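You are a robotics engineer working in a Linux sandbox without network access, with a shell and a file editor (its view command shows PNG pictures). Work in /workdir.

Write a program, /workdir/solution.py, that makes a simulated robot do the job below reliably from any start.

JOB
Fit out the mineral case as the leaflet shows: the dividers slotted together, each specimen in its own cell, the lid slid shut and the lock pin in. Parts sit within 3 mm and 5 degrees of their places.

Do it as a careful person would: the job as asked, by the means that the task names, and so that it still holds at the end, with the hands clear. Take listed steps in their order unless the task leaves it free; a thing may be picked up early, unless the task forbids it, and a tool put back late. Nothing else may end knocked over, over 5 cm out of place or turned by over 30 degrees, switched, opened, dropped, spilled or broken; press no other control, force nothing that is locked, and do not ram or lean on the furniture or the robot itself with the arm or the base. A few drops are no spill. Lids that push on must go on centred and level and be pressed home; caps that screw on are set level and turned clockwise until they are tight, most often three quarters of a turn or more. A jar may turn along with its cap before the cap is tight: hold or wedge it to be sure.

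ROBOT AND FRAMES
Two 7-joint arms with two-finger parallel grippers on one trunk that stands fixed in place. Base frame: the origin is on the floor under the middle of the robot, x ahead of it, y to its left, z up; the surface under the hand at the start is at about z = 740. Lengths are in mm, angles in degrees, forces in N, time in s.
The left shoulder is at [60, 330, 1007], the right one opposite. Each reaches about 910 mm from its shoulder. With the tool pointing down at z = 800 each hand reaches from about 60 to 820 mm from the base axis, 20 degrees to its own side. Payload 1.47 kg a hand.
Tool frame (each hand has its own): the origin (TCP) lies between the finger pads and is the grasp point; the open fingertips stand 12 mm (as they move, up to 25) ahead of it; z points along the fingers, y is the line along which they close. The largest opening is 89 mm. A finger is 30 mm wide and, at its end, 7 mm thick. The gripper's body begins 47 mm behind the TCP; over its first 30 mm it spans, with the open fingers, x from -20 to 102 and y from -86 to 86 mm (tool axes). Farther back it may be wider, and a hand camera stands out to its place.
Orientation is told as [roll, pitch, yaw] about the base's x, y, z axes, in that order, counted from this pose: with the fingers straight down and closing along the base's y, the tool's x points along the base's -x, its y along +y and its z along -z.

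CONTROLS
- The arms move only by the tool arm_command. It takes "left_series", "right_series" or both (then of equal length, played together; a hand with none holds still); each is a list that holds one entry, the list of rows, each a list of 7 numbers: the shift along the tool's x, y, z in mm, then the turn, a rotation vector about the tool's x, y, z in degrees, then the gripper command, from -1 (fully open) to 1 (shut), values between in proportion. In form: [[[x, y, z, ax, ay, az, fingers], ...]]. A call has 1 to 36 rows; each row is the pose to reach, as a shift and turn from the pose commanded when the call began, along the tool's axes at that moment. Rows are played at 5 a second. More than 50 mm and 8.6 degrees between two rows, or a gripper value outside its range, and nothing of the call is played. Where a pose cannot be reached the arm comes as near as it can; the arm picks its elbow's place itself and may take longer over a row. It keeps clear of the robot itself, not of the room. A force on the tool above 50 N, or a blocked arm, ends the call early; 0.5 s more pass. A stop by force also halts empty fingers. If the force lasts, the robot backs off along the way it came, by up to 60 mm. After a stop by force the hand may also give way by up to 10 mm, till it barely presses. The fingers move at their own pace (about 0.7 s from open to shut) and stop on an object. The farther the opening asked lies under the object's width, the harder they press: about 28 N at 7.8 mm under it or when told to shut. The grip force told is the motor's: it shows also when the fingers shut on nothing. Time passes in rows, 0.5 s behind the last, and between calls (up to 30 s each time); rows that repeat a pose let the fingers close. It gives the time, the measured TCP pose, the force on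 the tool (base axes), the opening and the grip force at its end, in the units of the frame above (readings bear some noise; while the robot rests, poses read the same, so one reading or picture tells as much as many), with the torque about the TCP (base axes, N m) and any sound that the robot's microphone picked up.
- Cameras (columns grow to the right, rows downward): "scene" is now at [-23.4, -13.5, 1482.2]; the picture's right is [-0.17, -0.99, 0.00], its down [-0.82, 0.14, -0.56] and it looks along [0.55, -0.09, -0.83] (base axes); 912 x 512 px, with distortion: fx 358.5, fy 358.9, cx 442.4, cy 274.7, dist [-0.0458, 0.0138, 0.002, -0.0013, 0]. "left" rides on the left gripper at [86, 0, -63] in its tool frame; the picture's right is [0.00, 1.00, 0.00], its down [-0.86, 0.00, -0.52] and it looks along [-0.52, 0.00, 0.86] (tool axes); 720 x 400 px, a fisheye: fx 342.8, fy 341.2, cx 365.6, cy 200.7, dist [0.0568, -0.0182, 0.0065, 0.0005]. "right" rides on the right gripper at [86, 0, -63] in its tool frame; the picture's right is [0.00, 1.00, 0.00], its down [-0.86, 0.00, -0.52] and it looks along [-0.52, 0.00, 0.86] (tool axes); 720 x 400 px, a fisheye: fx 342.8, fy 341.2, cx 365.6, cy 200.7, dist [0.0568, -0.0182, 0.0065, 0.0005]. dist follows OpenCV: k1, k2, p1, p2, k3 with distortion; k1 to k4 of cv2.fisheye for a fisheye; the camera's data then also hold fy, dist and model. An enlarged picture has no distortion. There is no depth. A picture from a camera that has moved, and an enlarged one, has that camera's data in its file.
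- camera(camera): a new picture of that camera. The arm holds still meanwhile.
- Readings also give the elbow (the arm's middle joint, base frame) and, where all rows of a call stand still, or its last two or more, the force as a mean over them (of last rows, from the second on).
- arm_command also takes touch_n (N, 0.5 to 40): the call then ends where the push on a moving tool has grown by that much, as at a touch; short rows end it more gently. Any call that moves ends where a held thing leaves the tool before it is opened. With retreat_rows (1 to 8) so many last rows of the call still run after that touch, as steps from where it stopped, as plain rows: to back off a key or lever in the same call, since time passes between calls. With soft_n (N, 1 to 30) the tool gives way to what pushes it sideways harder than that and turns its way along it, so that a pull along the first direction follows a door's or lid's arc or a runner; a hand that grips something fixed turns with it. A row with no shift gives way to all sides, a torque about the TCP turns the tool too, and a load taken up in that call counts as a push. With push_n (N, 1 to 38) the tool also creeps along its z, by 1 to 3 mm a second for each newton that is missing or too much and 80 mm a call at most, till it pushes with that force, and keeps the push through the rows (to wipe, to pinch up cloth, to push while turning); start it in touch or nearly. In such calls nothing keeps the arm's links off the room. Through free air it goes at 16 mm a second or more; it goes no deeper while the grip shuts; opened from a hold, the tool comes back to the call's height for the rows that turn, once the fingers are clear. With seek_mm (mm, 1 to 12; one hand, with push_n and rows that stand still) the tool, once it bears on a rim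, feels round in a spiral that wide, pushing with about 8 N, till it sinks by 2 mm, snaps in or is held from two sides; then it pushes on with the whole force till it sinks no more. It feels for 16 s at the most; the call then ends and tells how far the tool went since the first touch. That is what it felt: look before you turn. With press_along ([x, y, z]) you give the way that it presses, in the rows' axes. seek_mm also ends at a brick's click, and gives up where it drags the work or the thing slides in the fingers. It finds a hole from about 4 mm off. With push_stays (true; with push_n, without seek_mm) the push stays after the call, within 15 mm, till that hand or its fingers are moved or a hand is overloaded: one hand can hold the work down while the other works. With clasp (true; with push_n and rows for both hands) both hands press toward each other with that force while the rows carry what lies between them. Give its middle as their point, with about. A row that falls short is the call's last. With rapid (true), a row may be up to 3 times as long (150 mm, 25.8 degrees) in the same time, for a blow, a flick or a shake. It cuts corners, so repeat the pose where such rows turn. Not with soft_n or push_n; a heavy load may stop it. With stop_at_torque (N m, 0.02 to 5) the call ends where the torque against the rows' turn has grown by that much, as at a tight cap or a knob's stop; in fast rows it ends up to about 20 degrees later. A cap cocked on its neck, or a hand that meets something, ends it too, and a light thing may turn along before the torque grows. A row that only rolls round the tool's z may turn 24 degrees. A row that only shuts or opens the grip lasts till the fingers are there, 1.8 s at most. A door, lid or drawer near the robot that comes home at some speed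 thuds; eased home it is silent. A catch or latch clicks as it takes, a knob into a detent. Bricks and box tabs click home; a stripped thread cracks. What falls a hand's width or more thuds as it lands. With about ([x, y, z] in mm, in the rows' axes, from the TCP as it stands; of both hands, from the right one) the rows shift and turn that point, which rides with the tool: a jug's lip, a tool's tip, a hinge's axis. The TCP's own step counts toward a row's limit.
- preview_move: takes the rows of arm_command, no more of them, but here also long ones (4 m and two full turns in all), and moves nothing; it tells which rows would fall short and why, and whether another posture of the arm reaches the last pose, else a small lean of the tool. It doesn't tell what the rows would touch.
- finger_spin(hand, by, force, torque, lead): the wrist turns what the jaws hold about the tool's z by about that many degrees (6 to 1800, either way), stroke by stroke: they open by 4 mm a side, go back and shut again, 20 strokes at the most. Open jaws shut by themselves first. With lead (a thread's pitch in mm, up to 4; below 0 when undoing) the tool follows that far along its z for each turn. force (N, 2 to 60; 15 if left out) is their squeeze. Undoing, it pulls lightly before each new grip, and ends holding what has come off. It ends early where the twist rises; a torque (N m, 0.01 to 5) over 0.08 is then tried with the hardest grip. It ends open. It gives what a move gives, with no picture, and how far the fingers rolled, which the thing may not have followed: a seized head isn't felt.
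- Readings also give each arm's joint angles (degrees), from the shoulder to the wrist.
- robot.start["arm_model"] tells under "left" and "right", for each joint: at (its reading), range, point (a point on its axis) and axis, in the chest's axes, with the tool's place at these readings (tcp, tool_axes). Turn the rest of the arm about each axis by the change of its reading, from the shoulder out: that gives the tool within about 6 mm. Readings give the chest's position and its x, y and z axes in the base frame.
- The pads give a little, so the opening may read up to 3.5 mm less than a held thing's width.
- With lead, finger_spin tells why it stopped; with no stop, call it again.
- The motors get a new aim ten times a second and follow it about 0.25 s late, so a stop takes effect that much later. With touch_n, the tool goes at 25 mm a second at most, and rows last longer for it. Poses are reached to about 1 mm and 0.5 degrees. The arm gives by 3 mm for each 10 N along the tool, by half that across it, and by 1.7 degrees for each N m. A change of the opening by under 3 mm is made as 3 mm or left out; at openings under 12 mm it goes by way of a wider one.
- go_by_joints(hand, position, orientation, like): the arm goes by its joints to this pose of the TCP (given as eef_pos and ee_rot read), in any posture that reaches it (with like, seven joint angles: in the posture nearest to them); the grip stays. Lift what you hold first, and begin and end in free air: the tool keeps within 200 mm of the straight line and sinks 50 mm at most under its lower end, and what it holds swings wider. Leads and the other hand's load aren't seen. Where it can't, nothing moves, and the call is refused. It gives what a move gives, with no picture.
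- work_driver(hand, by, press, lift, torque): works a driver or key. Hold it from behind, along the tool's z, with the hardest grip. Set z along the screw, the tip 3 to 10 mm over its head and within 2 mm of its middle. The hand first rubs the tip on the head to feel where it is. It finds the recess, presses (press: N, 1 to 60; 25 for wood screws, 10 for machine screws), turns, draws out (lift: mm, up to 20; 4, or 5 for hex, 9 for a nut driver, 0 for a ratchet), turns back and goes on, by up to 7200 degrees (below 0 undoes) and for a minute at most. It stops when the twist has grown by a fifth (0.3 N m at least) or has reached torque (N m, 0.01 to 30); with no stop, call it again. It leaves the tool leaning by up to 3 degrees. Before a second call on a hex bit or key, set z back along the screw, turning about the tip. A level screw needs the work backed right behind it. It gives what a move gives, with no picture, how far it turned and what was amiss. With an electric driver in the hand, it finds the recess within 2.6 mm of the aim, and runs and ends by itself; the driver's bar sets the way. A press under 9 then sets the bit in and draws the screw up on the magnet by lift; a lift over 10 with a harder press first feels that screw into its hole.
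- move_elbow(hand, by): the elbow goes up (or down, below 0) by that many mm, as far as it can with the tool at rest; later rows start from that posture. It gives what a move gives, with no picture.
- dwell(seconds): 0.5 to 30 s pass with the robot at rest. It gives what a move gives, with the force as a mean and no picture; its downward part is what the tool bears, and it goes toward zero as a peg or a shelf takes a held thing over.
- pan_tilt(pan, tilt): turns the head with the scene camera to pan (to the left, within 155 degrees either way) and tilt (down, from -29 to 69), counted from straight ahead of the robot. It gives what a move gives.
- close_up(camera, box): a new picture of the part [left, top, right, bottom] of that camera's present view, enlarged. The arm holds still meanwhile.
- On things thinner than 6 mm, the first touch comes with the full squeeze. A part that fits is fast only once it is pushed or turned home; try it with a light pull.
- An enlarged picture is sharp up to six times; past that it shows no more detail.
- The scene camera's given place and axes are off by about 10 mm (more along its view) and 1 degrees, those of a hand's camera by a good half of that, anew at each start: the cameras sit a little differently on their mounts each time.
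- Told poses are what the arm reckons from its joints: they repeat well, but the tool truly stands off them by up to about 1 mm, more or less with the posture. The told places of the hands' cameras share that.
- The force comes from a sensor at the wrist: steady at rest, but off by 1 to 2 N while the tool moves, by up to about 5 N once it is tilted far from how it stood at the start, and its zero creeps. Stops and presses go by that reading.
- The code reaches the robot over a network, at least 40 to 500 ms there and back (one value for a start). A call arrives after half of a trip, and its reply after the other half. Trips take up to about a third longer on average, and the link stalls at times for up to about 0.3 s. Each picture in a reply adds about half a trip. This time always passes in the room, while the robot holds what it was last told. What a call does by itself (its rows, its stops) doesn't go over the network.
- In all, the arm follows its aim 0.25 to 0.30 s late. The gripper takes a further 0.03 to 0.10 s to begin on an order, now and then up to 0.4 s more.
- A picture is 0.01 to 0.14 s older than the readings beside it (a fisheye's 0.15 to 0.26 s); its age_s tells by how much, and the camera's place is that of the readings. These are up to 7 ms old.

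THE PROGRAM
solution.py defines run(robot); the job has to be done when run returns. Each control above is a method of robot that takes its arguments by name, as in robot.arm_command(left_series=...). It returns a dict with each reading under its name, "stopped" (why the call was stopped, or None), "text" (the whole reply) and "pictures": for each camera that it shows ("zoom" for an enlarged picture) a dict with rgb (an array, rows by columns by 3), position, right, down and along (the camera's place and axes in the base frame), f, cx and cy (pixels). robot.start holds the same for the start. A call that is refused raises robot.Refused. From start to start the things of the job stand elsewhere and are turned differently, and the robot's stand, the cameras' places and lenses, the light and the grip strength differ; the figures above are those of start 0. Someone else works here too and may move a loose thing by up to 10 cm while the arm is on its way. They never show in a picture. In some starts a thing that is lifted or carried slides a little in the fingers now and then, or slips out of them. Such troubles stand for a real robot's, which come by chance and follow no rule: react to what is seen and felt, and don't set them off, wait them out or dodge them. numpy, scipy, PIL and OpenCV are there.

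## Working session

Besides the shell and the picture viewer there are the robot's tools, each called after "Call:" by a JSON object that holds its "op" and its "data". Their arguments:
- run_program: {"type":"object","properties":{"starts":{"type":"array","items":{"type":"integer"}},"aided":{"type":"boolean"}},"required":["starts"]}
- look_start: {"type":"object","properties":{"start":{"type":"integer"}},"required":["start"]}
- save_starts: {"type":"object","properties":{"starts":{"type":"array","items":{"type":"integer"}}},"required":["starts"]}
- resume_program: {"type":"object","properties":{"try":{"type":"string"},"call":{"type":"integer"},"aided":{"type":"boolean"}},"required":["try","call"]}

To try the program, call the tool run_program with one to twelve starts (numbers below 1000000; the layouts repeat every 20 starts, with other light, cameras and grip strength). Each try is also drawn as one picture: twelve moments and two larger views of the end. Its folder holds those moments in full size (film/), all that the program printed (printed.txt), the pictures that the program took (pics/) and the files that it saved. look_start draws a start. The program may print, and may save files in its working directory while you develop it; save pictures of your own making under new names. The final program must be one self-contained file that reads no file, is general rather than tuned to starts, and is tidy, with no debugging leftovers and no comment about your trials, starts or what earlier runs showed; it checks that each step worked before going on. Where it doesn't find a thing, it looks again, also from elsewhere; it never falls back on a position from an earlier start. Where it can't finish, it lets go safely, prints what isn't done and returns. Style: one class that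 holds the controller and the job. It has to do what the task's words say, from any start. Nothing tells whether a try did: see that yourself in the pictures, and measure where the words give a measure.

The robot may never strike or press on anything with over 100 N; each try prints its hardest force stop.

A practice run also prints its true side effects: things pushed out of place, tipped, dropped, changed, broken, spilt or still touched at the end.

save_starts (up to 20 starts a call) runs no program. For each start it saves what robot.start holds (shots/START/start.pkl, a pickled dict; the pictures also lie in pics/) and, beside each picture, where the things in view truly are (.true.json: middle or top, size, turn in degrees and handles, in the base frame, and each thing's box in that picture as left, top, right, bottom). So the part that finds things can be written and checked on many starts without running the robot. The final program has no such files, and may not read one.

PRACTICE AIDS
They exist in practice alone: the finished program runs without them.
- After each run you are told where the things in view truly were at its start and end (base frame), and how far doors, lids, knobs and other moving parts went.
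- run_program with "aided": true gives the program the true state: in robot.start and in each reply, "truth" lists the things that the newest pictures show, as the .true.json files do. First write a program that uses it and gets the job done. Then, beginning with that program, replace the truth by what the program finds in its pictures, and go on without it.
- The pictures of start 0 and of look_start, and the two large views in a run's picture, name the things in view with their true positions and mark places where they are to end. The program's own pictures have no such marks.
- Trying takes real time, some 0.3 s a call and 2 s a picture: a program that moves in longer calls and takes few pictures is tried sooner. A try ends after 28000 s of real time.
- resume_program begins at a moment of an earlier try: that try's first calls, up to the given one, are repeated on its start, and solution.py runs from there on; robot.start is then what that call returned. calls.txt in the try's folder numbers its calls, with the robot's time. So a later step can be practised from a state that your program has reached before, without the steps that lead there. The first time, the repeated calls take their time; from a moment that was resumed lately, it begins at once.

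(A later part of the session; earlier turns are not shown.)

```bash
cd /workdir && cat src/80_job.py
```

```text
    # ---------------------------------------------------------------- dividers

    def seat_divider(self, number):
        self.bring_case(self.fillable)
        kind, seat = DIVIDER_SEATS[number]
        held = self.recover_divider(kind)
        held = self.take_divider(kind) if held is None else held
        for _ in range(3):
            if self.enter_divider(kind, seat, held):
                self.release("right", 14.0)
                self.seated.append(number)
                return
            held = self.level_divider(kind, held)
        raise RuntimeError("it does not go into its slots")

    def level_divider(self, kind, held):
        """Presses the divider on a wall's top, which sets it level in the fingers and tells its height in them."""
        wall = self.case @ WALL_TOPS[kind]
        level = wall @ self.better_end(kind, wall) @ inv(held)
        self.carry("right", shift(0, 0, 30) @ level)
        self.feel("right", shift(0, 0, -8) @ level, 10.0)
        self.move("right", shift(0, 0, 4) @ self.aim["right"])
        return held @ shift(0, 0, 8.0 - self.feel("right", shift(0, 0, -8) @ level, 10.0))

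    def better_end(self, kind, pose):
        """The turn to that end of a divider at which the right wrist grips it more easily."""
        return min((np.eye(4), rot("z", 180.0)), key=lambda end: abs(self.roll("right", pose @ end @ DIVIDER_GRIP[kind])))

    def take_divider(self, kind):
        """Lifts a divider from the rack and returns its pose in the tool's frame.
        If none stands there, the next try looks for one that has fallen over."""
        def plan(pose):
            return self.choose([self.better_end(kind, pose) @ DIVIDER_GRIP[kind]], [pose], ["right"])

        try:
            hand, grip, pose = self.approach(kind, plan, 18.0, 110.0)
        except RuntimeError:
            if self.rack and kind not in self.slips:
                slot = self.rack[-1][0] @ self.better_end(kind, self.rack[-1][0]) @ DIVIDER_GRIP[kind]
                self.note_slip("right", slot, slot)
            raise
        self.grasp(hand, pose @ grip, (1.0, 6.0), 14.0, 7.0)
        held = inv(self.aim[hand]) @ pose
        self.lift(hand)
        self.rack.append((self.loose[kind].pop(0), RAILS))
        return held

    def enter_divider(self, kind, seat, held):
        """Lowers the divider in the right hand into its slots, and tells whether it is down in them.
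        It has 1 mm of play between the walls, so its ends go in one after the other."""
        hand, half, end = "right", DIVIDER_LENGTH[kind] / 2.0, self.better_end(kind, self.case @ seat)
        held = self.align(hand, seat @ end @ shift(6, 0, 0), held, 58.0, lambda view, pose: self.held_divider(view, pose, half))

        def hover(along, height, dip):
            return (self.case @ seat @ shift(along - half, 0, height) @ rot("y", -dip) @ shift(half, 0, 0)
                    @ end @ inv(held))

        dip = 4.0 if kind == "short" else 1.0
        self.move(hand, hover(2.5, 51.0, dip))
        if not self.move(hand, hover(2.5, 39.0, dip), hover(-0.5, 38.0, dip), hover(-0.5, 27.0, dip),
                         hover(0.0, 26.0, 0.0), stride=1.8, turn=1.5, touch_n=6.0):
            return False
        above = self.feel(hand, hover(0.0, -4.0, 0.0), 6.0, 3.0) - 4.0
        if 2.5 < above < 14.0:
            self.feel(hand, hover(0.0, -8.0, 0.0), 20.0)
            self.move(hand, shift(0, 0, 4) @ self.aim[hand])
            above = self.feel(hand, hover(0.0, -4.0, 0.0), 6.0) - 4.0
        return above < 3.5 and self.gap(hand) > 1.5

    def held_divider(self, view, pose, half):
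        """The end that lies under the camera tells where the divider is."""
        sides = self.outline([((1 - half, -2, 20), (12 - half, -2, 20), 0.5),
                              ((12 - half, 2, 20), (1 - half, 2, 20), 0.5)], 0.0)
        end = [((-half, 1.0, 0), (-half, -1.0, 0), 0.1)]
        for edges, spread in ((sides, (0, 5, 0, 0, 0, 0)), (end, (10, 0, 0, 0, 0, 0))):
            pose = self.track(self.edge_model(edges, [], SHADES["wood on green"]), pose, [view], spread, 5.0).pose
        return pose

    def recover_divider(self, kind):
        """Takes up a divider that has slipped from the fingers and returns its pose in the tool's frame.
        Returns None if there is none, or if one from the rack had better be taken first to make room."""
        slip = self.slips.get(kind)
        if slip is None or self.just_tried(slip):
            return None
        self.sought, racked, fallen = kind, [], []
        for fit in self.strays(self.bar_model(kind), self.views_round(slip), SHADES["brass"], slip.point):
            stands = tilt_of(fit.pose) > 75.0 and abs(fit.pose[2, 3] - TABLE - 17.0) < 2.5
            in_line = abs(fit.pose[:3, 0] @ self.rack[0][0][:3, 1]) < 0.05
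            (racked if stands and in_line and self.beside_case(fit.pose, 10.0) else fallen).append(fit.pose)
        if any(tilt_of(pose) > 86.0 and abs(apply(inv(pose), slip.origin[:3, 3])[2]) < 3.0 for pose in racked):
            del self.slips[kind]
        if not (fallen and kind in self.slips):
            return None
        turn = max((0, 90, 180, 270), key=lambda turn: (fallen[0] @ rot("x", turn))[2, 2])
        width, bar = 4.0 if turn % 180 else DIVIDER_HEIGHT, fallen[0] @ rot("x", turn)
        bank = np.degrees(np.arctan2(bar[2, 1], bar[2, 2]))
        bar = bar @ rot("x", np.clip(bank, -15.0, 15.0) - bank)
        things = self.obstacles() + self.still_racked()
        options = [(self.hindrance(middle @ grip, width + room, things), abs(x) / 30.0 - room / 5.0, middle, grip, width + room)
                   for middle in (bar, bar @ rot("z", 180.0)) for x in np.arange(0.0, DIVIDER_LENGTH[kind] / 2.0, 6.0)
                   for grip in grips(-x, 0, 2, (0,)) if self.usable("right", middle @ grip) for room in (12.0, 6.0)]
        self.require(options, "it has fallen out of reach")
        hindered, _, middle, grip, opening = min(options, key=lambda option: sum(option[:2]) + self.random.random())
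        number = len(self.seated)
        if hindered and slip.left_for != number and kind in (later for later, _ in DIVIDER_SEATS[number + 1:]):
            slip.left_for = number
            return None
        slip.tried = True
        self.go("right", middle @ grip @ shift(0, 0, -60), opening)
        self.grasp("right", middle @ grip @ shift(0, 0, 6), (width - 4.0, width + 2.5), opening, 8.5)
        held = inv(self.aim["right"]) @ middle
        self.lift("right")
        self.carry("right", shift(0, 0, 900.0 - self.aim["right"][2, 3]) @ self.aim["right"])
        try:
            self.go_by_joints("left", *BEFORE_HANDOVER)
            self.hand_over(kind, held, width)
        finally:
            self.set_gap("left", 60.0)
            self.move("left", self.aim["left"] @ shift(0, 0, -60), BEFORE_HANDOVER[0], stride=25.0)
            self.go_by_joints("left", *PARKED["left"])
        self.load.origin = self.slips.pop(kind).origin
        return inv(DIVIDER_GRIP[kind])

    def hand_over(self, kind, held, width):
        """The left hand takes the divider by its end and turns its notches the right way,
        and the right hand takes it back by its faces. held is the pose of its middle in the right tool."""
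        half = DIVIDER_LENGTH[kind] / 2.0
        middle = flat(*apply(HANDOVER, (0, 0, half + 2.0)), 90.0)
        self.carry("right", middle @ inv(held))
        start = HANDOVER @ rot("z", 0.0 if width > 4.0 else -90.0)
        self.move("left", start @ shift(0, 0, -60), gap=60.0)
        self.grasp("left", start, (1.0, 6.5), 60.0)
        self.set_gap("right", width + 12.0)
        self.move("right", shift(0, 0, 50) @ self.aim["right"], stride=12.0)
        self.move("right", middle @ DIVIDER_GRIP[kind] @ shift(0, 0, -90), gap=60.0)
        self.require(self.move("left", HANDOVER) and self.gap("left") > 1.5, "it was lost between the hands")
        model = self.bar_model(kind)
        view = self.look("right", apply(middle, model.points), 30.0)
        fit = max((self.track(model, middle @ shift(x, y, 0), [view], (10, 10, 0.5, 0, 0, 5))
                   for x in (0, -4, 4) for y in (0, -4, 4, -8, 8)), key=lambda fit: fit.score)
        self.require(fit.score > 0.5, "it is not seen in the left hand")
        notched = 0.0
        for x in NOTCHES[kind]:
            tone, shown = self.sample(view, self.lattice(fit.pose, (x - 8.0, x, x + 8.0), (-6.0, 6.0), 2.0), view.tone)
            notched += shown.all() * np.diff(norm(tone[:, 1] - tone[:, ::2].mean(1), axis=1))[0]
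        bar = fit.pose @ rot("x", -90.0 if (notched > 0.0) == (kind == "long") else 90.0)
        turned = HANDOVER @ rot("z", np.copysign(90.0, bar[0, 2]))
        self.require(self.move("left", turned) and self.gap("left") > 1.5, "it was lost between the hands")
        goal = turned @ inv(HANDOVER) @ bar @ shift(0, 0, -DIVIDER_HEIGHT / 2.0) @ DIVIDER_GRIP[kind]
        self.move("right", goal @ shift(0, 0, -50), gap=18.0)
        self.grasp("right", goal, (1.0, 6.0), 14.0)

    # ---------------------------------------------------------------- specimens

    def place_specimen(self, name):
        if name in self.filled:
            return
        self.bring_case(self.fillable)

        def direct(pose):
            return self.choose(SQUARE_GRIPS, [pose, self.case @ CELLS[name]], ["right"]) or self.choose(
                SQUARE_GRIPS, [pose, self.case @ CELLS[name]], ["left"])

        def plan(pose):
            return direct(pose) or self.choose(SPECIMEN_GRIPS, [pose])

        for _ in range(4):
            hand, grip, pose = self.approach(name, plan, 46.0, 65.0)
            if tilt_of(grip) < 1.0 and abs(grip[1, 1]) > 0.9 and self.usable(hand, self.case @ CELLS[name] @ grip):
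                break
            self.relay(name, hand, grip, pose)
        else:
            raise RuntimeError("no hand reaches both it and its cell")
        held = self.pick_specimen(hand, grip, pose)
        for _ in range(3):
            held = self.align(hand, CELLS[name], held, 52.0, self.held_specimen)
            goal = self.case @ CELLS[name] @ inv(held)
            self.move(hand, shift(0, 0, 49) @ goal)
            self.feel(hand, shift(0, 0, 25) @ goal, 4.0, 4.0)
            if self.feel(hand, shift(0, 0, 15) @ goal, 3.0, 1.5) < 1.5 and self.feel(hand, shift(0, 0, -1.5) @ goal, 4.0) < 9.0:
                self.release(hand, self.gap(hand) + 5.0, 75.0)
                self.note_filled(name)
                self.refit_case(self.look(hand))
                return
        raise RuntimeError("it does not go into its cell")

    def pick_specimen(self, hand, grip, pose):
        """Lifts a specimen and returns its pose in the tool's frame."""
        self.grasp(hand, pose @ grip, (14.0, 36.0), 46.0)
        self.lift(hand, 15.0)
        view = self.look(hand, apply(self.aim[hand] @ inv(grip), corners((-32, 32), (-32, 32))))
        model, spread = self.models["specimen"], (5, 5, 3, 0, 0, 10)
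        rough = self.find(model, [view], view.tool @ inv(grip) @ shift(0, 2, 0), 6.0, np.arange(-12, 13, 3), 0.7, 4, spread)
        fits = [self.track(model, rough.pose @ rot("z", turn), [view], spread, 1.75) for turn in (-4, 4)]
        return inv(view.tool) @ max(rough, *fits, key=lambda fit: fit.score).pose

    def held_specimen(self, view, pose):
        """A specimen can slide in the fingers only along their pads."""
        model = self.models["specimen"]
        fits = [self.track(model, pose @ shift(x, 0, z), [view], (5, 0, 5, 0, 0, 0), 1.5)
                for z in (0, -2, -4, -6, 2) for x in (0, -3, 3)]
        fit = max(fits, key=lambda fit: fit.score - 0.01 * norm(fit.pose[:3, 3] - pose[:3, 3]))
        return self.track(model, fit.pose, [view], (1, 1, 0, 0, 0, 3), 0.7).pose

    def relay(self, name, hand, grip, pose, taken=False, opening=46.0):
        """Moves a specimen to a free spot from which the right hand can take it to its cell.
        If there is none, it moves another one away from such a spot instead."""
        cell = self.case @ CELLS[name]
        upright = [option for option in SQUARE_GRIPS if self.usable("right", cell @ option)] or SQUARE_GRIPS

        def first_suitable(spots, spare):
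            places = (flat(*spot, yaw_of(pose) + turn) for spot in spots
                      for turn in (0, 30, -30, 60, -60, 90, -90, 135, -135, 180))
            return next((place for place in places if self.usable(hand, place @ grip, 10.0)
                         and self.choose(upright, [place], ["right"], spare)), None)

        for room, spare in ((48.0, 40.0), (42.0, 10.0)):
            place = first_suitable(self.free_spots((pose[:3, 3] + cell[:3, 3]) / 2.0, room, taken), spare)
            if place is not None:
                self.grasp(hand, pose @ grip, (14.0, opening - 2.0), opening)
                self.lift(hand)
                self.set_down(hand, place @ grip)
                self.loose[name] = [place]
                return
        others = [other for other in self.specimen_areas() if hand == "left" and other != name
                  and first_suitable([self.loose[other][0][:3, 3]], 30.0) is not None]
        self.require(others, "there is no free spot to pass it on")
        other = min(others, key=lambda other: self.loose[other][0][1, 3])
        self.relay(other, *self.approach(other, lambda it: self.choose(SPECIMEN_GRIPS, [it], ["right"]), 46.0, 65.0))

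    def recover_specimen(self, name):
        """Stands a specimen that has slipped on a free spot, unless it has landed in its own place,
        or upright on the table with room round it."""
        def upright(pose):
            return pose[2, 2] > 0.99 and pose[2, 3] < TABLE + 3.5

        slip = self.slips[name]
        if self.just_tried(slip):
            return
        self.sought, self.loose = name, {**slip.loose, name: []}
        views, things = self.views_round(slip), self.obstacles()
        sunk = [pose for other, cell in CELLS.items() if other not in self.filled and (pose := self.sunk(views, cell)) is not None]
        if any(norm(step_of(inv(self.case @ CELLS[name]) @ pose)) < 10.0 for pose in sunk):
            self.note_filled(name)
            return
        poses = sunk or [self.mineral_side(views, fit.pose)
                         for fit in self.strays(self.plate_model(), views, SHADES["white"], slip.point)]
        if not poses:
            return
        pose = min(poses, key=upright)
        if upright(pose):
            pose = self.label_to_front(views, flat(*pose[:2, 3], TABLE, yaw_of(pose)), 6.0)
            self.loose[name] = [pose]
            if not self.hindrance(pose @ SQUARE_GRIPS[0], 46.0, things):
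                return
        crosswise = 3.0 if sunk or upright(pose) else 0.0
        options = [(self.hindrance(pose @ grip, opening, things) + tilt_of(pose @ grip) / 15.0 + tilt_of(grip) / 30.0
                    + crosswise * abs(grip[0, 1]) + tip / 8.0 - opening / 8.0 + (hand == "left") + self.random.random(),
                    hand, grip, opening, tip) for grip, opening, tip in STRAY_GRIPS for hand in SHOULDER
                   if (pose @ grip)[2, 2] < -0.58 and self.usable(hand, pose @ grip)]
        slip.tried = True
        self.require(options, f"the {name} has fallen where no hand can take it")
        _, hand, grip, opening, tip = min(options, key=lambda option: option[0])
        hinge = shift(-23.5, 0, 2) @ rot("y", -tip) @ shift(23.5, 0, -2)
        self.go(hand, pose @ grip @ shift(0, 0, -60), opening)
        self.relay(name, hand, hinge @ grip, pose @ inv(hinge), opening=opening)
        slip.hand, slip.point, slip.tried = hand, self.loose[name][0][:3, 3], False

    def note_filled(self, name):
        self.filled.append(name)
        self.loose.pop(name, None)
        self.slips.pop(name, None)

    # ---------------------------------------------------------------- lid and pin

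    def slide_lid(self):
        if self.loose["lid"] or not self.lid_on:
            self.lid_on = False
            self.enter_lid()
        self.shut_lid(tuple(SHOULDER))

    def shut_lid(self, viewers):
        """Pushes the lid home unless it is. Returns its pose as one of these hands then sees it."""
        for _ in range(4):
            lid, out = self.sight_lid(viewers)
            if out < 1.2:
                return lid
            choice = self.choose(LID_GRIPS, [lid, self.case @ shift(0, 0, LEDGE)])
            self.require(choice, "the lid's handle is out of reach")
            hand, grip = choice
            self.go(hand, lid @ grip @ shift(0, 0, -40), 36.0)
            self.grasp(hand, lid @ grip, (11.0, 19.0), 36.0)
            self.load = None
            self.feel(hand, self.case @ shift(-3.0, 0, LEDGE) @ grip, 12.0, 4.0)
            self.release(hand, 36.0)
        raise RuntimeError("the lid does not shut")

    def enter_lid(self):
        """Takes the lid by its handle, leads its nose into the grooves and slides it along them."""
        hand, _, _ = self.approach("lid", lambda pose: self.choose(LID_GRIPS, [pose]), 36.0, 150.0)
        self.locate_case(hand)
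        self.bring_case(self.closable)
        hand, grip, pose = self.approach(
            "lid", lambda pose: self.choose(LID_GRIPS, [pose, *self.lid_way(self.case)]), 36.0, 150.0)
        self.grasp(hand, pose @ grip, (11.0, 19.0), 36.0)
        self.lift(hand, 25.0 + 3.0 * tilt_of(pose))

        def nose_at(x, y, z, dip, skew):
            return self.case @ flat(x, y, LEDGE + z, skew) @ rot("y", -dip) @ shift(-LID_NOSE, 0, 0) @ grip

        ready = shift(0, 0, 20) @ nose_at(*LID_ENTRY[0])
        if abs(self.roll(hand, ready) - self.roll(hand, self.aim[hand])) > 40.0:
            for end in (self.aim[hand], ready):
                self.carry(hand, flat(420.0, SHOULDER[hand][1], CRUISE, 180.0 - self.roll(hand, end) - yaw_of(grip))
                           @ shift(*-grip[:3, 3]) @ grip)
        self.carry(hand, ready)
        view = self.look(hand)
        grip = inv(self.held_lid(view, view.tool @ inv(grip))) @ view.tool
        free = self.force(hand)
        for point in LID_ENTRY:
            force, tries = (4.0, 1) if point[0] > 60 else (7.0, 3)
            arrived = any(self.feel(hand, nose_at(*point), force, 3.0 if point[0] > 90 else 4.0) < 3.0 for _ in range(tries))
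            if not arrived or (self.force(hand) - free) @ self.case[:3, 0] > 0.6 * force:
                if self.gap(hand) > 1.5:
                    self.move(hand, self.case @ shift(135.0 - LID_NOSE, 0, LEDGE + 1.0) @ grip, stride=6.0)
                self.lid_on = self.gap(hand) < 1.5 and point[0] < 80
                raise RuntimeError("the lid does not run in its grooves")
        self.load, self.lid_on, self.loose["lid"] = None, True, []
        self.feel(hand, nose_at(LID_NOSE - 2.5, 0.0, 0.6, 0.0, 0.0), 8.0)
        self.release(hand, 36.0)

    def held_lid(self, view, pose):
        handle = shift(HOLE_X, 0.0, 10.0)
        starts = [(0, y, z, roll, 0, 0) for roll in (0, 2, -2, 4, -4, 6, -6) for z in (0, -3, -6) for y in (0, 3, -3)]
        fits = [self.track(self.models["lid"], pose @ handle @ nudge(start) @ inv(handle), [view],
                           (1, 3, 3, 0, 0.1, 0.1), 1.5, handle[:3, 3]) for start in starts]
        return max(fits, key=lambda fit: fit.score - 0.02 * norm(step_of(inv(pose) @ fit.pose))).pose

    def sight_lid(self, hands):
        """Finds the case again, and returns the pose of the lid in its grooves and how far it stands out."""
        lid = self.case @ shift(0, 0, LEDGE)
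        choice = self.choose(grips(HOLE_X - 30.0, 0, 140.0, (180, 90, 270, 0)), [lid], hands)
        self.require(choice, "the lid is out of sight")
        hand, above = choice
        self.go(hand, lid @ above, FULL_GAP)
        view = self.look(hand)
        fit = self.find(self.case_model(), [view], self.case, 15.0, (-2, -1, 0, 1, 2), 1.0, spread=FLAT_ON_TABLE)
        self.require(fit.score > 0.5, "the case is not where it was")
        self.case = flat(*fit.pose[:2, 3], TABLE, yaw_of(fit.pose))
        fit = self.find(self.models["lid in grooves"], [view], fit.pose @ shift(110, 0, LEDGE), (115.0, 3.0), (0,),
                        1.0, 6, (10, 1, 0, 0, 0, 0.5))
        self.require(fit.score > 0.5, "the lid is not seen in its grooves")
        return flat(*fit.pose[:2, 3], TABLE + LEDGE, yaw_of(fit.pose)), apply(inv(self.case), fit.pose[:3, 3])[0]

    def can_lean(self, hand, pin, spare=0.0):
        """Whether the hand can take the leaning grip on the pin, with the lean across its forearm."""
        pose = pin @ LEANING_PIN_GRIP
        return self.usable(hand, pose, spare) and 45.0 + spare < abs(self.roll(hand, pose)) < 135.0 - spare

    def lock_lid(self):
        if not self.pin_in:
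            self.insert_pin()
        above = self.press_pin()
        self.pin_in = above > -5.0
        self.require(abs(above) < 2.5, "the pin is not home")
        self.require(self.sight_lid([self.active])[1] < 3.0, "the lid is not shut")

    def insert_pin(self):
        """The pin lies flat and has to end upright, so it is gripped with the tool leaning by about
        half a right angle, and put in with the tool leaning the other way."""
        self.survey()
        hand = next((hand for hand in SHOULDER if self.can_lean(hand, self.case @ PIN_SEAT)), None)
        self.require(hand, "the lock's hole is out of reach")
        seat = self.shut_lid([hand]) @ shift(0, 0, -LEDGE) @ PIN_SEAT
        pose = self.lay_pin_ready(hand)
        goal = pose @ LEANING_PIN_GRIP
        self.go(hand, shift(0, 0, 60) @ goal, 32.0)
        self.feel(hand, shift(0, 0, 12) @ goal, 5.0, 4.0)
        self.require_clear(hand, self.feel(hand, shift(0, 0, -8) @ goal, 3.0, 2.0) < 16.0)
        self.move(hand, shift(0, 0, 1) @ self.aim[hand])
        self.shut(hand, (10.0, 16.0), 32.0)
        view = self.look(hand, apply(pose, corners((-30, 40), (-30, 30))))
        fit = self.track(self.models["pin"], pose, [view])
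        self.require(fit.score > 0.5, "the pin is not seen in the fingers")
        held = inv(view.tool) @ fit.pose
        self.lift(hand)
        self.carry(hand, shift(0, 0, PIN_SHAFT + 30.0) @ seat @ inv(held))
        self.move(hand, shift(0, 0, PIN_SHAFT + 5.0) @ seat @ inv(held))
        view = self.look(hand, apply(seat, corners((-45, 15), (-30, 30))))
        held = inv(view.tool) @ self.track(self.models["pin"], view.tool @ held, [view], (5, 2, 0, 0, 0, 3), 4.0).pose
        for miss in [0.0] + [radius * 1j ** quarter for radius in (2.0, 2.5 + 2.5j, 4.5) for quarter in range(4)]:
            goal = seat @ shift(0, miss.imag, miss.real) @ inv(held)
            self.move(hand, shift(0, 0, PIN_SHAFT + 4.0) @ goal)
            if self.feel(hand, shift(0, 0, 12) @ goal, 4.0, 2.0) < 6.0:
                break
            self.move(hand, shift(0, 0, 6) @ self.aim[hand])
        else:
            raise RuntimeError("the pin does not find its hole")
        self.require(self.gap(hand) > 1.5, "it was lost on the way")
        self.release(hand, 24.0)
        self.pin_in = True

    def lay_pin_ready(self, hand):
        """Lays the pin where that hand has room to take it with the leaning grip, unless it lies so."""
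        def ready(pose, spare):
            behind = self.lattice(pose, np.arange(-180.0, -35.0, 10.0), np.arange(-70.0, 71.0, 10.0))
            return (self.can_lean(hand, pose, spare) and not self.map_at(self.occupied, behind).any()
                    and not self.hindrance(shift(0, 0, 3) @ pose @ LEANING_PIN_GRIP, 32.0, self.obstacles()))

        def plan(pose):
            return self.choose(PIN_GRIPS, [pose], [hand]) or self.choose(PIN_GRIPS, [pose])

        def opening(grip):
            return 26.0 + 26.0 * abs(grip[0, 1])

        for _ in range(4):
            taker, grip, pose = self.approach("pin", plan, 32.0, 75.0)
            if taker == hand and ready(pose, 0.0):
                return pose
            things = self.obstacles()
            grip = min((option for option in [grip] + CRAMPED_PIN_GRIPS if self.usable(taker, pose @ option)),
                       key=lambda option: self.hindrance(pose @ option, opening(option), things), default=grip)
            places = [flat(x, y, TABLE + 7.0, self.bearing(hand, shift(x, y, 0)) + turn)
                      for x, y, _ in self.free_spots(pose[:3, 3], 50.0) for turn in (-90, 90)]
            suitable = (place for strict in (True, False) for place in places
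                        if (not strict or ready(place, 25.0)) and self.usable(taker, place @ grip, 10.0)
                        and self.choose(PIN_GRIPS, [place], [hand], 25.0))
            place = next(suitable, None)
            self.require(place is not None, "there is no room to take the pin up")
            self.go(taker, pose @ grip @ shift(0, 0, -75), opening(grip))
            self.grasp(taker, pose @ grip, (3.0, opening(grip) - 6.0), opening(grip) + 6.0, 14.0)
            self.lift(taker)
            self.set_down(taker, place @ grip)
            self.loose["pin"] = [place]
        raise RuntimeError("the pin does not stay where it is laid")

    def topple_pin(self, hand, view, pose):
        """If the pin has landed on its head about there, the shut fingers push it over."""
        fit = self.find(self.models["pin on its head"], [view], pose @ shift(0, 0, -7), 35.0, (0,), 1.0, spread=(10, 10, 0, 0, 0, 0))
        strokes = [[fit.pose @ grip @ shift(side, y, 0) for y in (-20, 20)] for side in (0, 10, -10)
                   for grip in grips(0, 0, 34, range(0, 360, 15)) if self.usable(hand, fit.pose @ grip)]
        if fit.score > 0.7 and strokes:
            things = self.obstacles()
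            start, end = min(strokes, key=lambda stroke: sum(self.hindrance(at, 0.0, things) for at in stroke))
            self.go(hand, start @ shift(0, 0, -60), 0.0)
            self.move(hand, start, end, stride=4.0, touch_n=5.0)
            self.move(hand, self.aim[hand] @ shift(0, 0, -60))

    def press_pin(self):
        """Presses where the pin's head belongs with the shut fingers. Returns how far it then stands
        above its place; if there is no pin, that is below zero."""
        top = grips(HOLE_X, 0, LEDGE + HANDLE_TOP + PIN_HEAD + 3.0, (180, 90, 270, 0))
        choice = self.choose(top, [self.case], sorted(SHOULDER, key=lambda hand: hand != self.active))
        self.require(choice, "the pin's head is out of reach")
        hand, goal = choice[0], self.case @ choice[1]
        self.go(hand, shift(0, 0, 30) @ goal, 0.0)
        above = self.feel(hand, shift(0, 0, -7) @ goal, 6.0) - 7.0
        if above > 1.5:
            self.feel(hand, shift(0, 0, -12) @ goal, 30.0)
            self.move(hand, shift(0, 0, 5) @ self.aim[hand])
            above = self.feel(hand, shift(0, 0, -7) @ goal, 6.0) - 7.0
        self.move(hand, shift(0, 0, 50) @ goal)
        return above

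    # ---------------------------------------------------------------- the job

    def note_slip(self, hand, origin, here):
        """Notes where to look for the sought part, which the hand has lost between these two poses."""
        back = (origin - here)[:2, 3]
        point = np.r_[here[:2, 3] + back * min(0.5, 60.0 / (norm(back) + 1.0)), TABLE]
        self.slips[self.sought] = SimpleNamespace(hand=hand, point=point, turn=yaw_of(here) - yaw_of(origin),
                                                  origin=origin, loose=dict(self.loose), tried=False, left_for=None)

    @staticmethod
    def just_tried(slip):
        """After a rescue that has failed, the ordinary search has its turn before the next one."""
        tried, slip.tried = slip.tried, False
        return tried

    def let_go(self):
        """Puts back what the working hand still holds, or notes where it was lost, and draws the hand clear.
        A divider that is put back may fall over, so it counts as lost."""
        hand, load = self.active, self.load
        if hand is None:
            return
        if load and self.grip[hand] == 0.0 and self.gap(hand) > 1.5:
            try:
                self.set_down(hand, load.origin)
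                if self.sought not in DIVIDER_LENGTH:
                    return
            except RuntimeError as trouble:
                print(f"It could not be put back: {trouble}.")
        if load:
            self.note_slip(hand, load.origin, self.aim[hand])
        self.release(hand, self.grip[hand] or self.gap(hand) + 8.0)

    def attempt(self, step, *arguments):
        """Does a step; after trouble it lets go, looks at the table anew and tries again."""
        for number in range(9):
            try:
                if number and step != self.prepare:
                    self.survey()
                    for name in CELLS.keys() & self.slips.keys():
                        self.recover_specimen(name)
                step(*arguments)
                self.bumps.clear()
                return True
            except (RuntimeError, self.robot.Refused) as trouble:
                print(f"{step.__name__}{arguments}: {trouble}.")
                self.let_go()
        return False

    def run(self):
        steps = [("finding the case", self.prepare)]
        steps += [(f"divider {number + 1}", self.seat_divider, number) for number in range(len(DIVIDER_SEATS))]
        steps += [(name, self.place_specimen, name) for name in CELLS]
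        steps += [("the lid", self.slide_lid), ("the pin", self.lock_lid)]
        while steps and self.attempt(*steps[0][1:]):
            steps.pop(0)
        self.park()
        print("Not done: " + ", ".join(step[0] for step in steps) if steps else "The case is fitted out and locked.")


def run(robot):
    MineralCaseJob(robot).run()
```

```bash
cd /workdir && ls runs | tail -30; cat runs/041_start65/printed.txt | tail -20;  cat runs/041_start67/printed.txt | tail -20; cat lab.py; cat solution.py
```

```text
029_start39
030_start39
031_start39
031_start40
031_start43
031_start48
031_start51
031_start55
032_start48
033_start48
034_start39
035_start40
036_start51
037_start51
038_start51
039_start40
040_start13
040_start23
040_start28
040_start5
041_start60
041_start61
041_start62
041_start63
041_start64
041_start65
041_start66
041_start67
041_start68
041_start69
place_specimen('malachite',): it does not go into its cell.
slide_lid(): the lid does not run in its grooves.
The case is fitted out and locked.
slide_lid(): the right hand did not get there.
slide_lid(): the fingers met something on their way down.
slide_lid(): the fingers met something on their way down.
slide_lid(): the right hand did not get there.
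slide_lid(): the fingers met something on their way down.
slide_lid(): the right hand did not get there.
The case is fitted out and locked.
import sys,time,pickle,traceback,os,copy; sys.path.insert(0,'/workdir')
import main
from main import *
np.set_printoptions(suppress=True,precision=2,linewidth=200)
def ps(P): return 'None' if P is None else '(%.1f %.1f %.1f | yaw %.2f tilt %.1f)'%(*P[:3,3],yaw_of(P),tilt_of(P))
STATE=('correction','active','load','occupied','to_cards','case','loose','seated','filled','lid_on','pin_in','grip','slips','sought','rack','bumps')
class Tap:
    def __init__(s,robot): s.r=robot; s.n=0; s.f=open('log.txt','w',buffering=1); s.start=robot.start; s.Refused=robot.Refused; s.truth=robot.start.get('truth')
    def __getattr__(s,name):
        def call(**kw):
            s.n+=1; arg=' '.join('%s=%s'%(k.replace('_series',''),len(v[0]) if k.endswith('series') else (np.round(v,1).tolist() if isinstance(v,(list,float)) else v)) for k,v in kw.items() if k not in('orientation','like'))
            try: r=getattr(s.r,name)(**kw)
            except s.Refused as e: s.f.write(f'#{s.n} {name} {arg} REFUSED {e}\n'); raise
            s.truth=r.get('truth',s.truth)
            h=kw.get('hand') or ('left' if 'left_series' in kw else 'right' if 'right_series' in kw else s.job.active or 'right')
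            if name=='dwell': pass
            elif name in('camera','close_up'): s.f.write(f'#{s.n} {name} {kw["camera"]}\n')
            elif h+'_eef_pos' in r:
                ex=[x for x in r['text'].split('\n') if not x.startswith(('left_','right_','chest','head','clock','stopped','right joints','left joints'))]
                s.f.write(f"#{s.n} t{r['clock']} {name.replace('arm_command','')} {arg} -> {r[h+'_eef_pos']} {r[h+'_ee_rot']} F{r[h+'_force']} {'T'+str(r[h+'_torque']) if norm(r[h+'_force'])>2 else ''} gap {r[h+'_finger_gap']} q{np.round(r[h+'_joint angles']).astype(int).tolist()} {'STOP '+r['stopped'] if r['stopped'] else ''} {'EX '+str(ex) if ex else ''}\n")
            else: s.f.write(f"#{s.n} {name} {r['text'][:400]}\n")
            return r
        return call
class Lab(MineralCaseJob):
    def __init__(s,robot):
        if not robot.start.get('pictures',{}).keys()>={'scene','left','right'}: robot.start['pictures']={}
        super().__init__(Tap(robot)); s.robot.job=s; s.depth=0; s.skip=None; s.t0=time.time()
    def resume(s,run,call):
        st=pickle.load(open(f'/workdir/runs/{run}/state{call}.pkl','rb')); s.skip=st.pop('step'); vars(s).update(st); return s
    def log(s,*a): s.robot.f.write('   '+' '.join(ps(x) if getattr(x,'shape',0)==(4,4) else str(x) for x in a)+'\n')
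    def view_of(s,camera,picture):
        v=super().view_of(camera,picture); v.n=s.robot.n; return v
    def look(s,*a,**k):
        v=super().look(*a,**k)
        d={k:x for k,x in vars(v).items() if k not in('rgb','tone')}; d['jpg']=cv2.imencode('.jpg',v.rgb.astype(np.uint8)[...,::-1],[1,95,cv2.IMWRITE_JPEG_SAMPLING_FACTOR,cv2.IMWRITE_JPEG_SAMPLING_FACTOR_444])[1]
        d['state']={k:getattr(s,k) for k in('correction','case','seated','filled','lid_on','loose')}; d['truth']=s.robot.truth; d['by']=sys._getframe(1).f_code.co_name; d['step']=getattr(s,'step',None)
        with open('views.pkl','ab') as f: pickle.dump(d,f)
        return v
    def true(s,name): return [a for a in s.robot.truth or [] if name in a['name']]
    def fitlog(s,f,what,model,pose,a,k):
        by=sys._getframe(2).f_code.co_name; s.depth+=1
        try: r=f(*a,**k)
        finally: s.depth-=1
        if not s.depth and by not in('spot_specimens','<genexpr>','calibrate','measure') and not (by=='<listcomp>' and sys._getframe(3).f_code.co_name=='held_specimen') and by!='<listcomp>' and by not in('held_specimen','held_lid','held_divider'): s.log(what,by,ps(r.pose),'moved',step_of(inv(pose)@r.pose).round(1),'score %.2f/%d'%(r.score,r.seen))
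        return r
    def track(s,model,pose,*a,**k): return s.fitlog(super().track,'track',model,pose,(model,pose,*a),k)
    def find(s,model,views,frame,*a,**k): return s.fitlog(super().find,'find',model,frame,(model,views,frame,*a),k)
    def sight_case(s,*a): r=super().sight_case(*a); s.log('sight',r.pose,'%.2f'%r.score); return r
    def align(s,h,seat,held,*a): r=super().align(h,seat,held,*a); s.log('held moved',step_of(inv(held)@r).round(1)); return r
    def strays(s,*a):
        s.depth+=1
        try: r=super().strays(*a)
        finally: s.depth-=1
        s.log('ROAM',a[3].round(),' '.join('%.2f/%d %s %s;'%(f.score,f.seen,f.pose[:3,3].round(),Rotation.from_matrix(f.pose[:3,:3]).as_euler('xyz',degrees=True).round()) for f in r[:3])); return r
    def mineral_side(s,*a): r=super().mineral_side(*a); s.log('SIDE',r,'up' if r[2,2]>0 else 'DOWN'); return r
    def relay(s,n,h,g,p,*a,**k): s.log('relay',n,h,p@g,k); return super().relay(n,h,g,p,*a,**k)
    def held_lid(s,v,p): r=super().held_lid(v,p); s.log('held lid',step_of(inv(p)@r).round(1)); return r
    def feel(s,*a,**k): r=super().feel(*a,**k); s.log('feel',sys._getframe(1).f_code.co_name,'left %.1f'%r); return r
    def adjust_camera(s,c,*a): r=super().adjust_camera(c,*a); s.log('camera',c,s.correction[c],r); return r
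    def survey(s): super().survey(); s.log('SURVEY',s.case,{k:[p[:2,3].round().tolist() for p in v[:1]] for k,v in s.loose.items()})
    def require(s,c,msg):
        if not c: s.log('TROUBLE',msg)
        super().require(c,msg)
    def attempt(s,step,*a):
        s.step=(step.__name__,a)
        if s.skip and s.skip!=s.step: return True
        s.skip=None
        s.log('=====',step.__name__,a,'after call',s.robot.n,'real %.0f'%(time.time()-s.t0))
        pickle.dump({**{k:getattr(s,k) for k in STATE+('lens','aim')},'step':s.step},open(f'state{s.robot.n}.pkl','wb'))
        return super().attempt(step,*a)
    def run(s):
        try: super().run()
        except Exception: s.log(traceback.format_exc()); print(traceback.format_exc()[-400:]); return
        s.step=('end',()); s.look('scene',apply(s.case,1.2*CASE_OUTLINE)); c=s.true('case')
        if c:
            C=flat(*c[0]['centre'][:2],TABLE,c[0]['yaw']); out=[]
            for a in s.robot.truth[1:]:
                n=a['name'].split()[0]; p=apply(inv(C),a['centre'])
                if n in CELLS: out.append('%s %s %d'%(n[:3],(p-CELLS[n][:3,3]).round().astype(int).tolist(),wrap(a['yaw']-c[0]['yaw'])))
                else: out.append('%s %s'%(n[0],p.round().astype(int).tolist()))
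            s.log('END','; '.join(out))
def load_views(run):
    V={}
    with open(run+'/views.pkl','rb') as f:
        while True:
            try: d=pickle.load(f)
            except EOFError: break
            V[d['n']]=Lazy(**d)
    return V
class Lazy(SimpleNamespace):
    def __getattr__(v,k):
        if k=='screens': v.screens=[(v.tool,MineralCaseJob.finger_boxes(MineralCaseJob,v.gap))] if v.tool is not None else []; return v.screens
        if k not in('rgb','tone'): raise AttributeError(k)
        v.rgb=cv2.imdecode(v.jpg,1)[...,::-1].astype(np.float32); v.tone=cv2.GaussianBlur(np.sqrt(v.rgb+4.0),(0,0),0.9); return getattr(v,k)
import sys; sys.path.insert(0,'/workdir')
from lab import *
def run(robot): Lab(robot).run()
```

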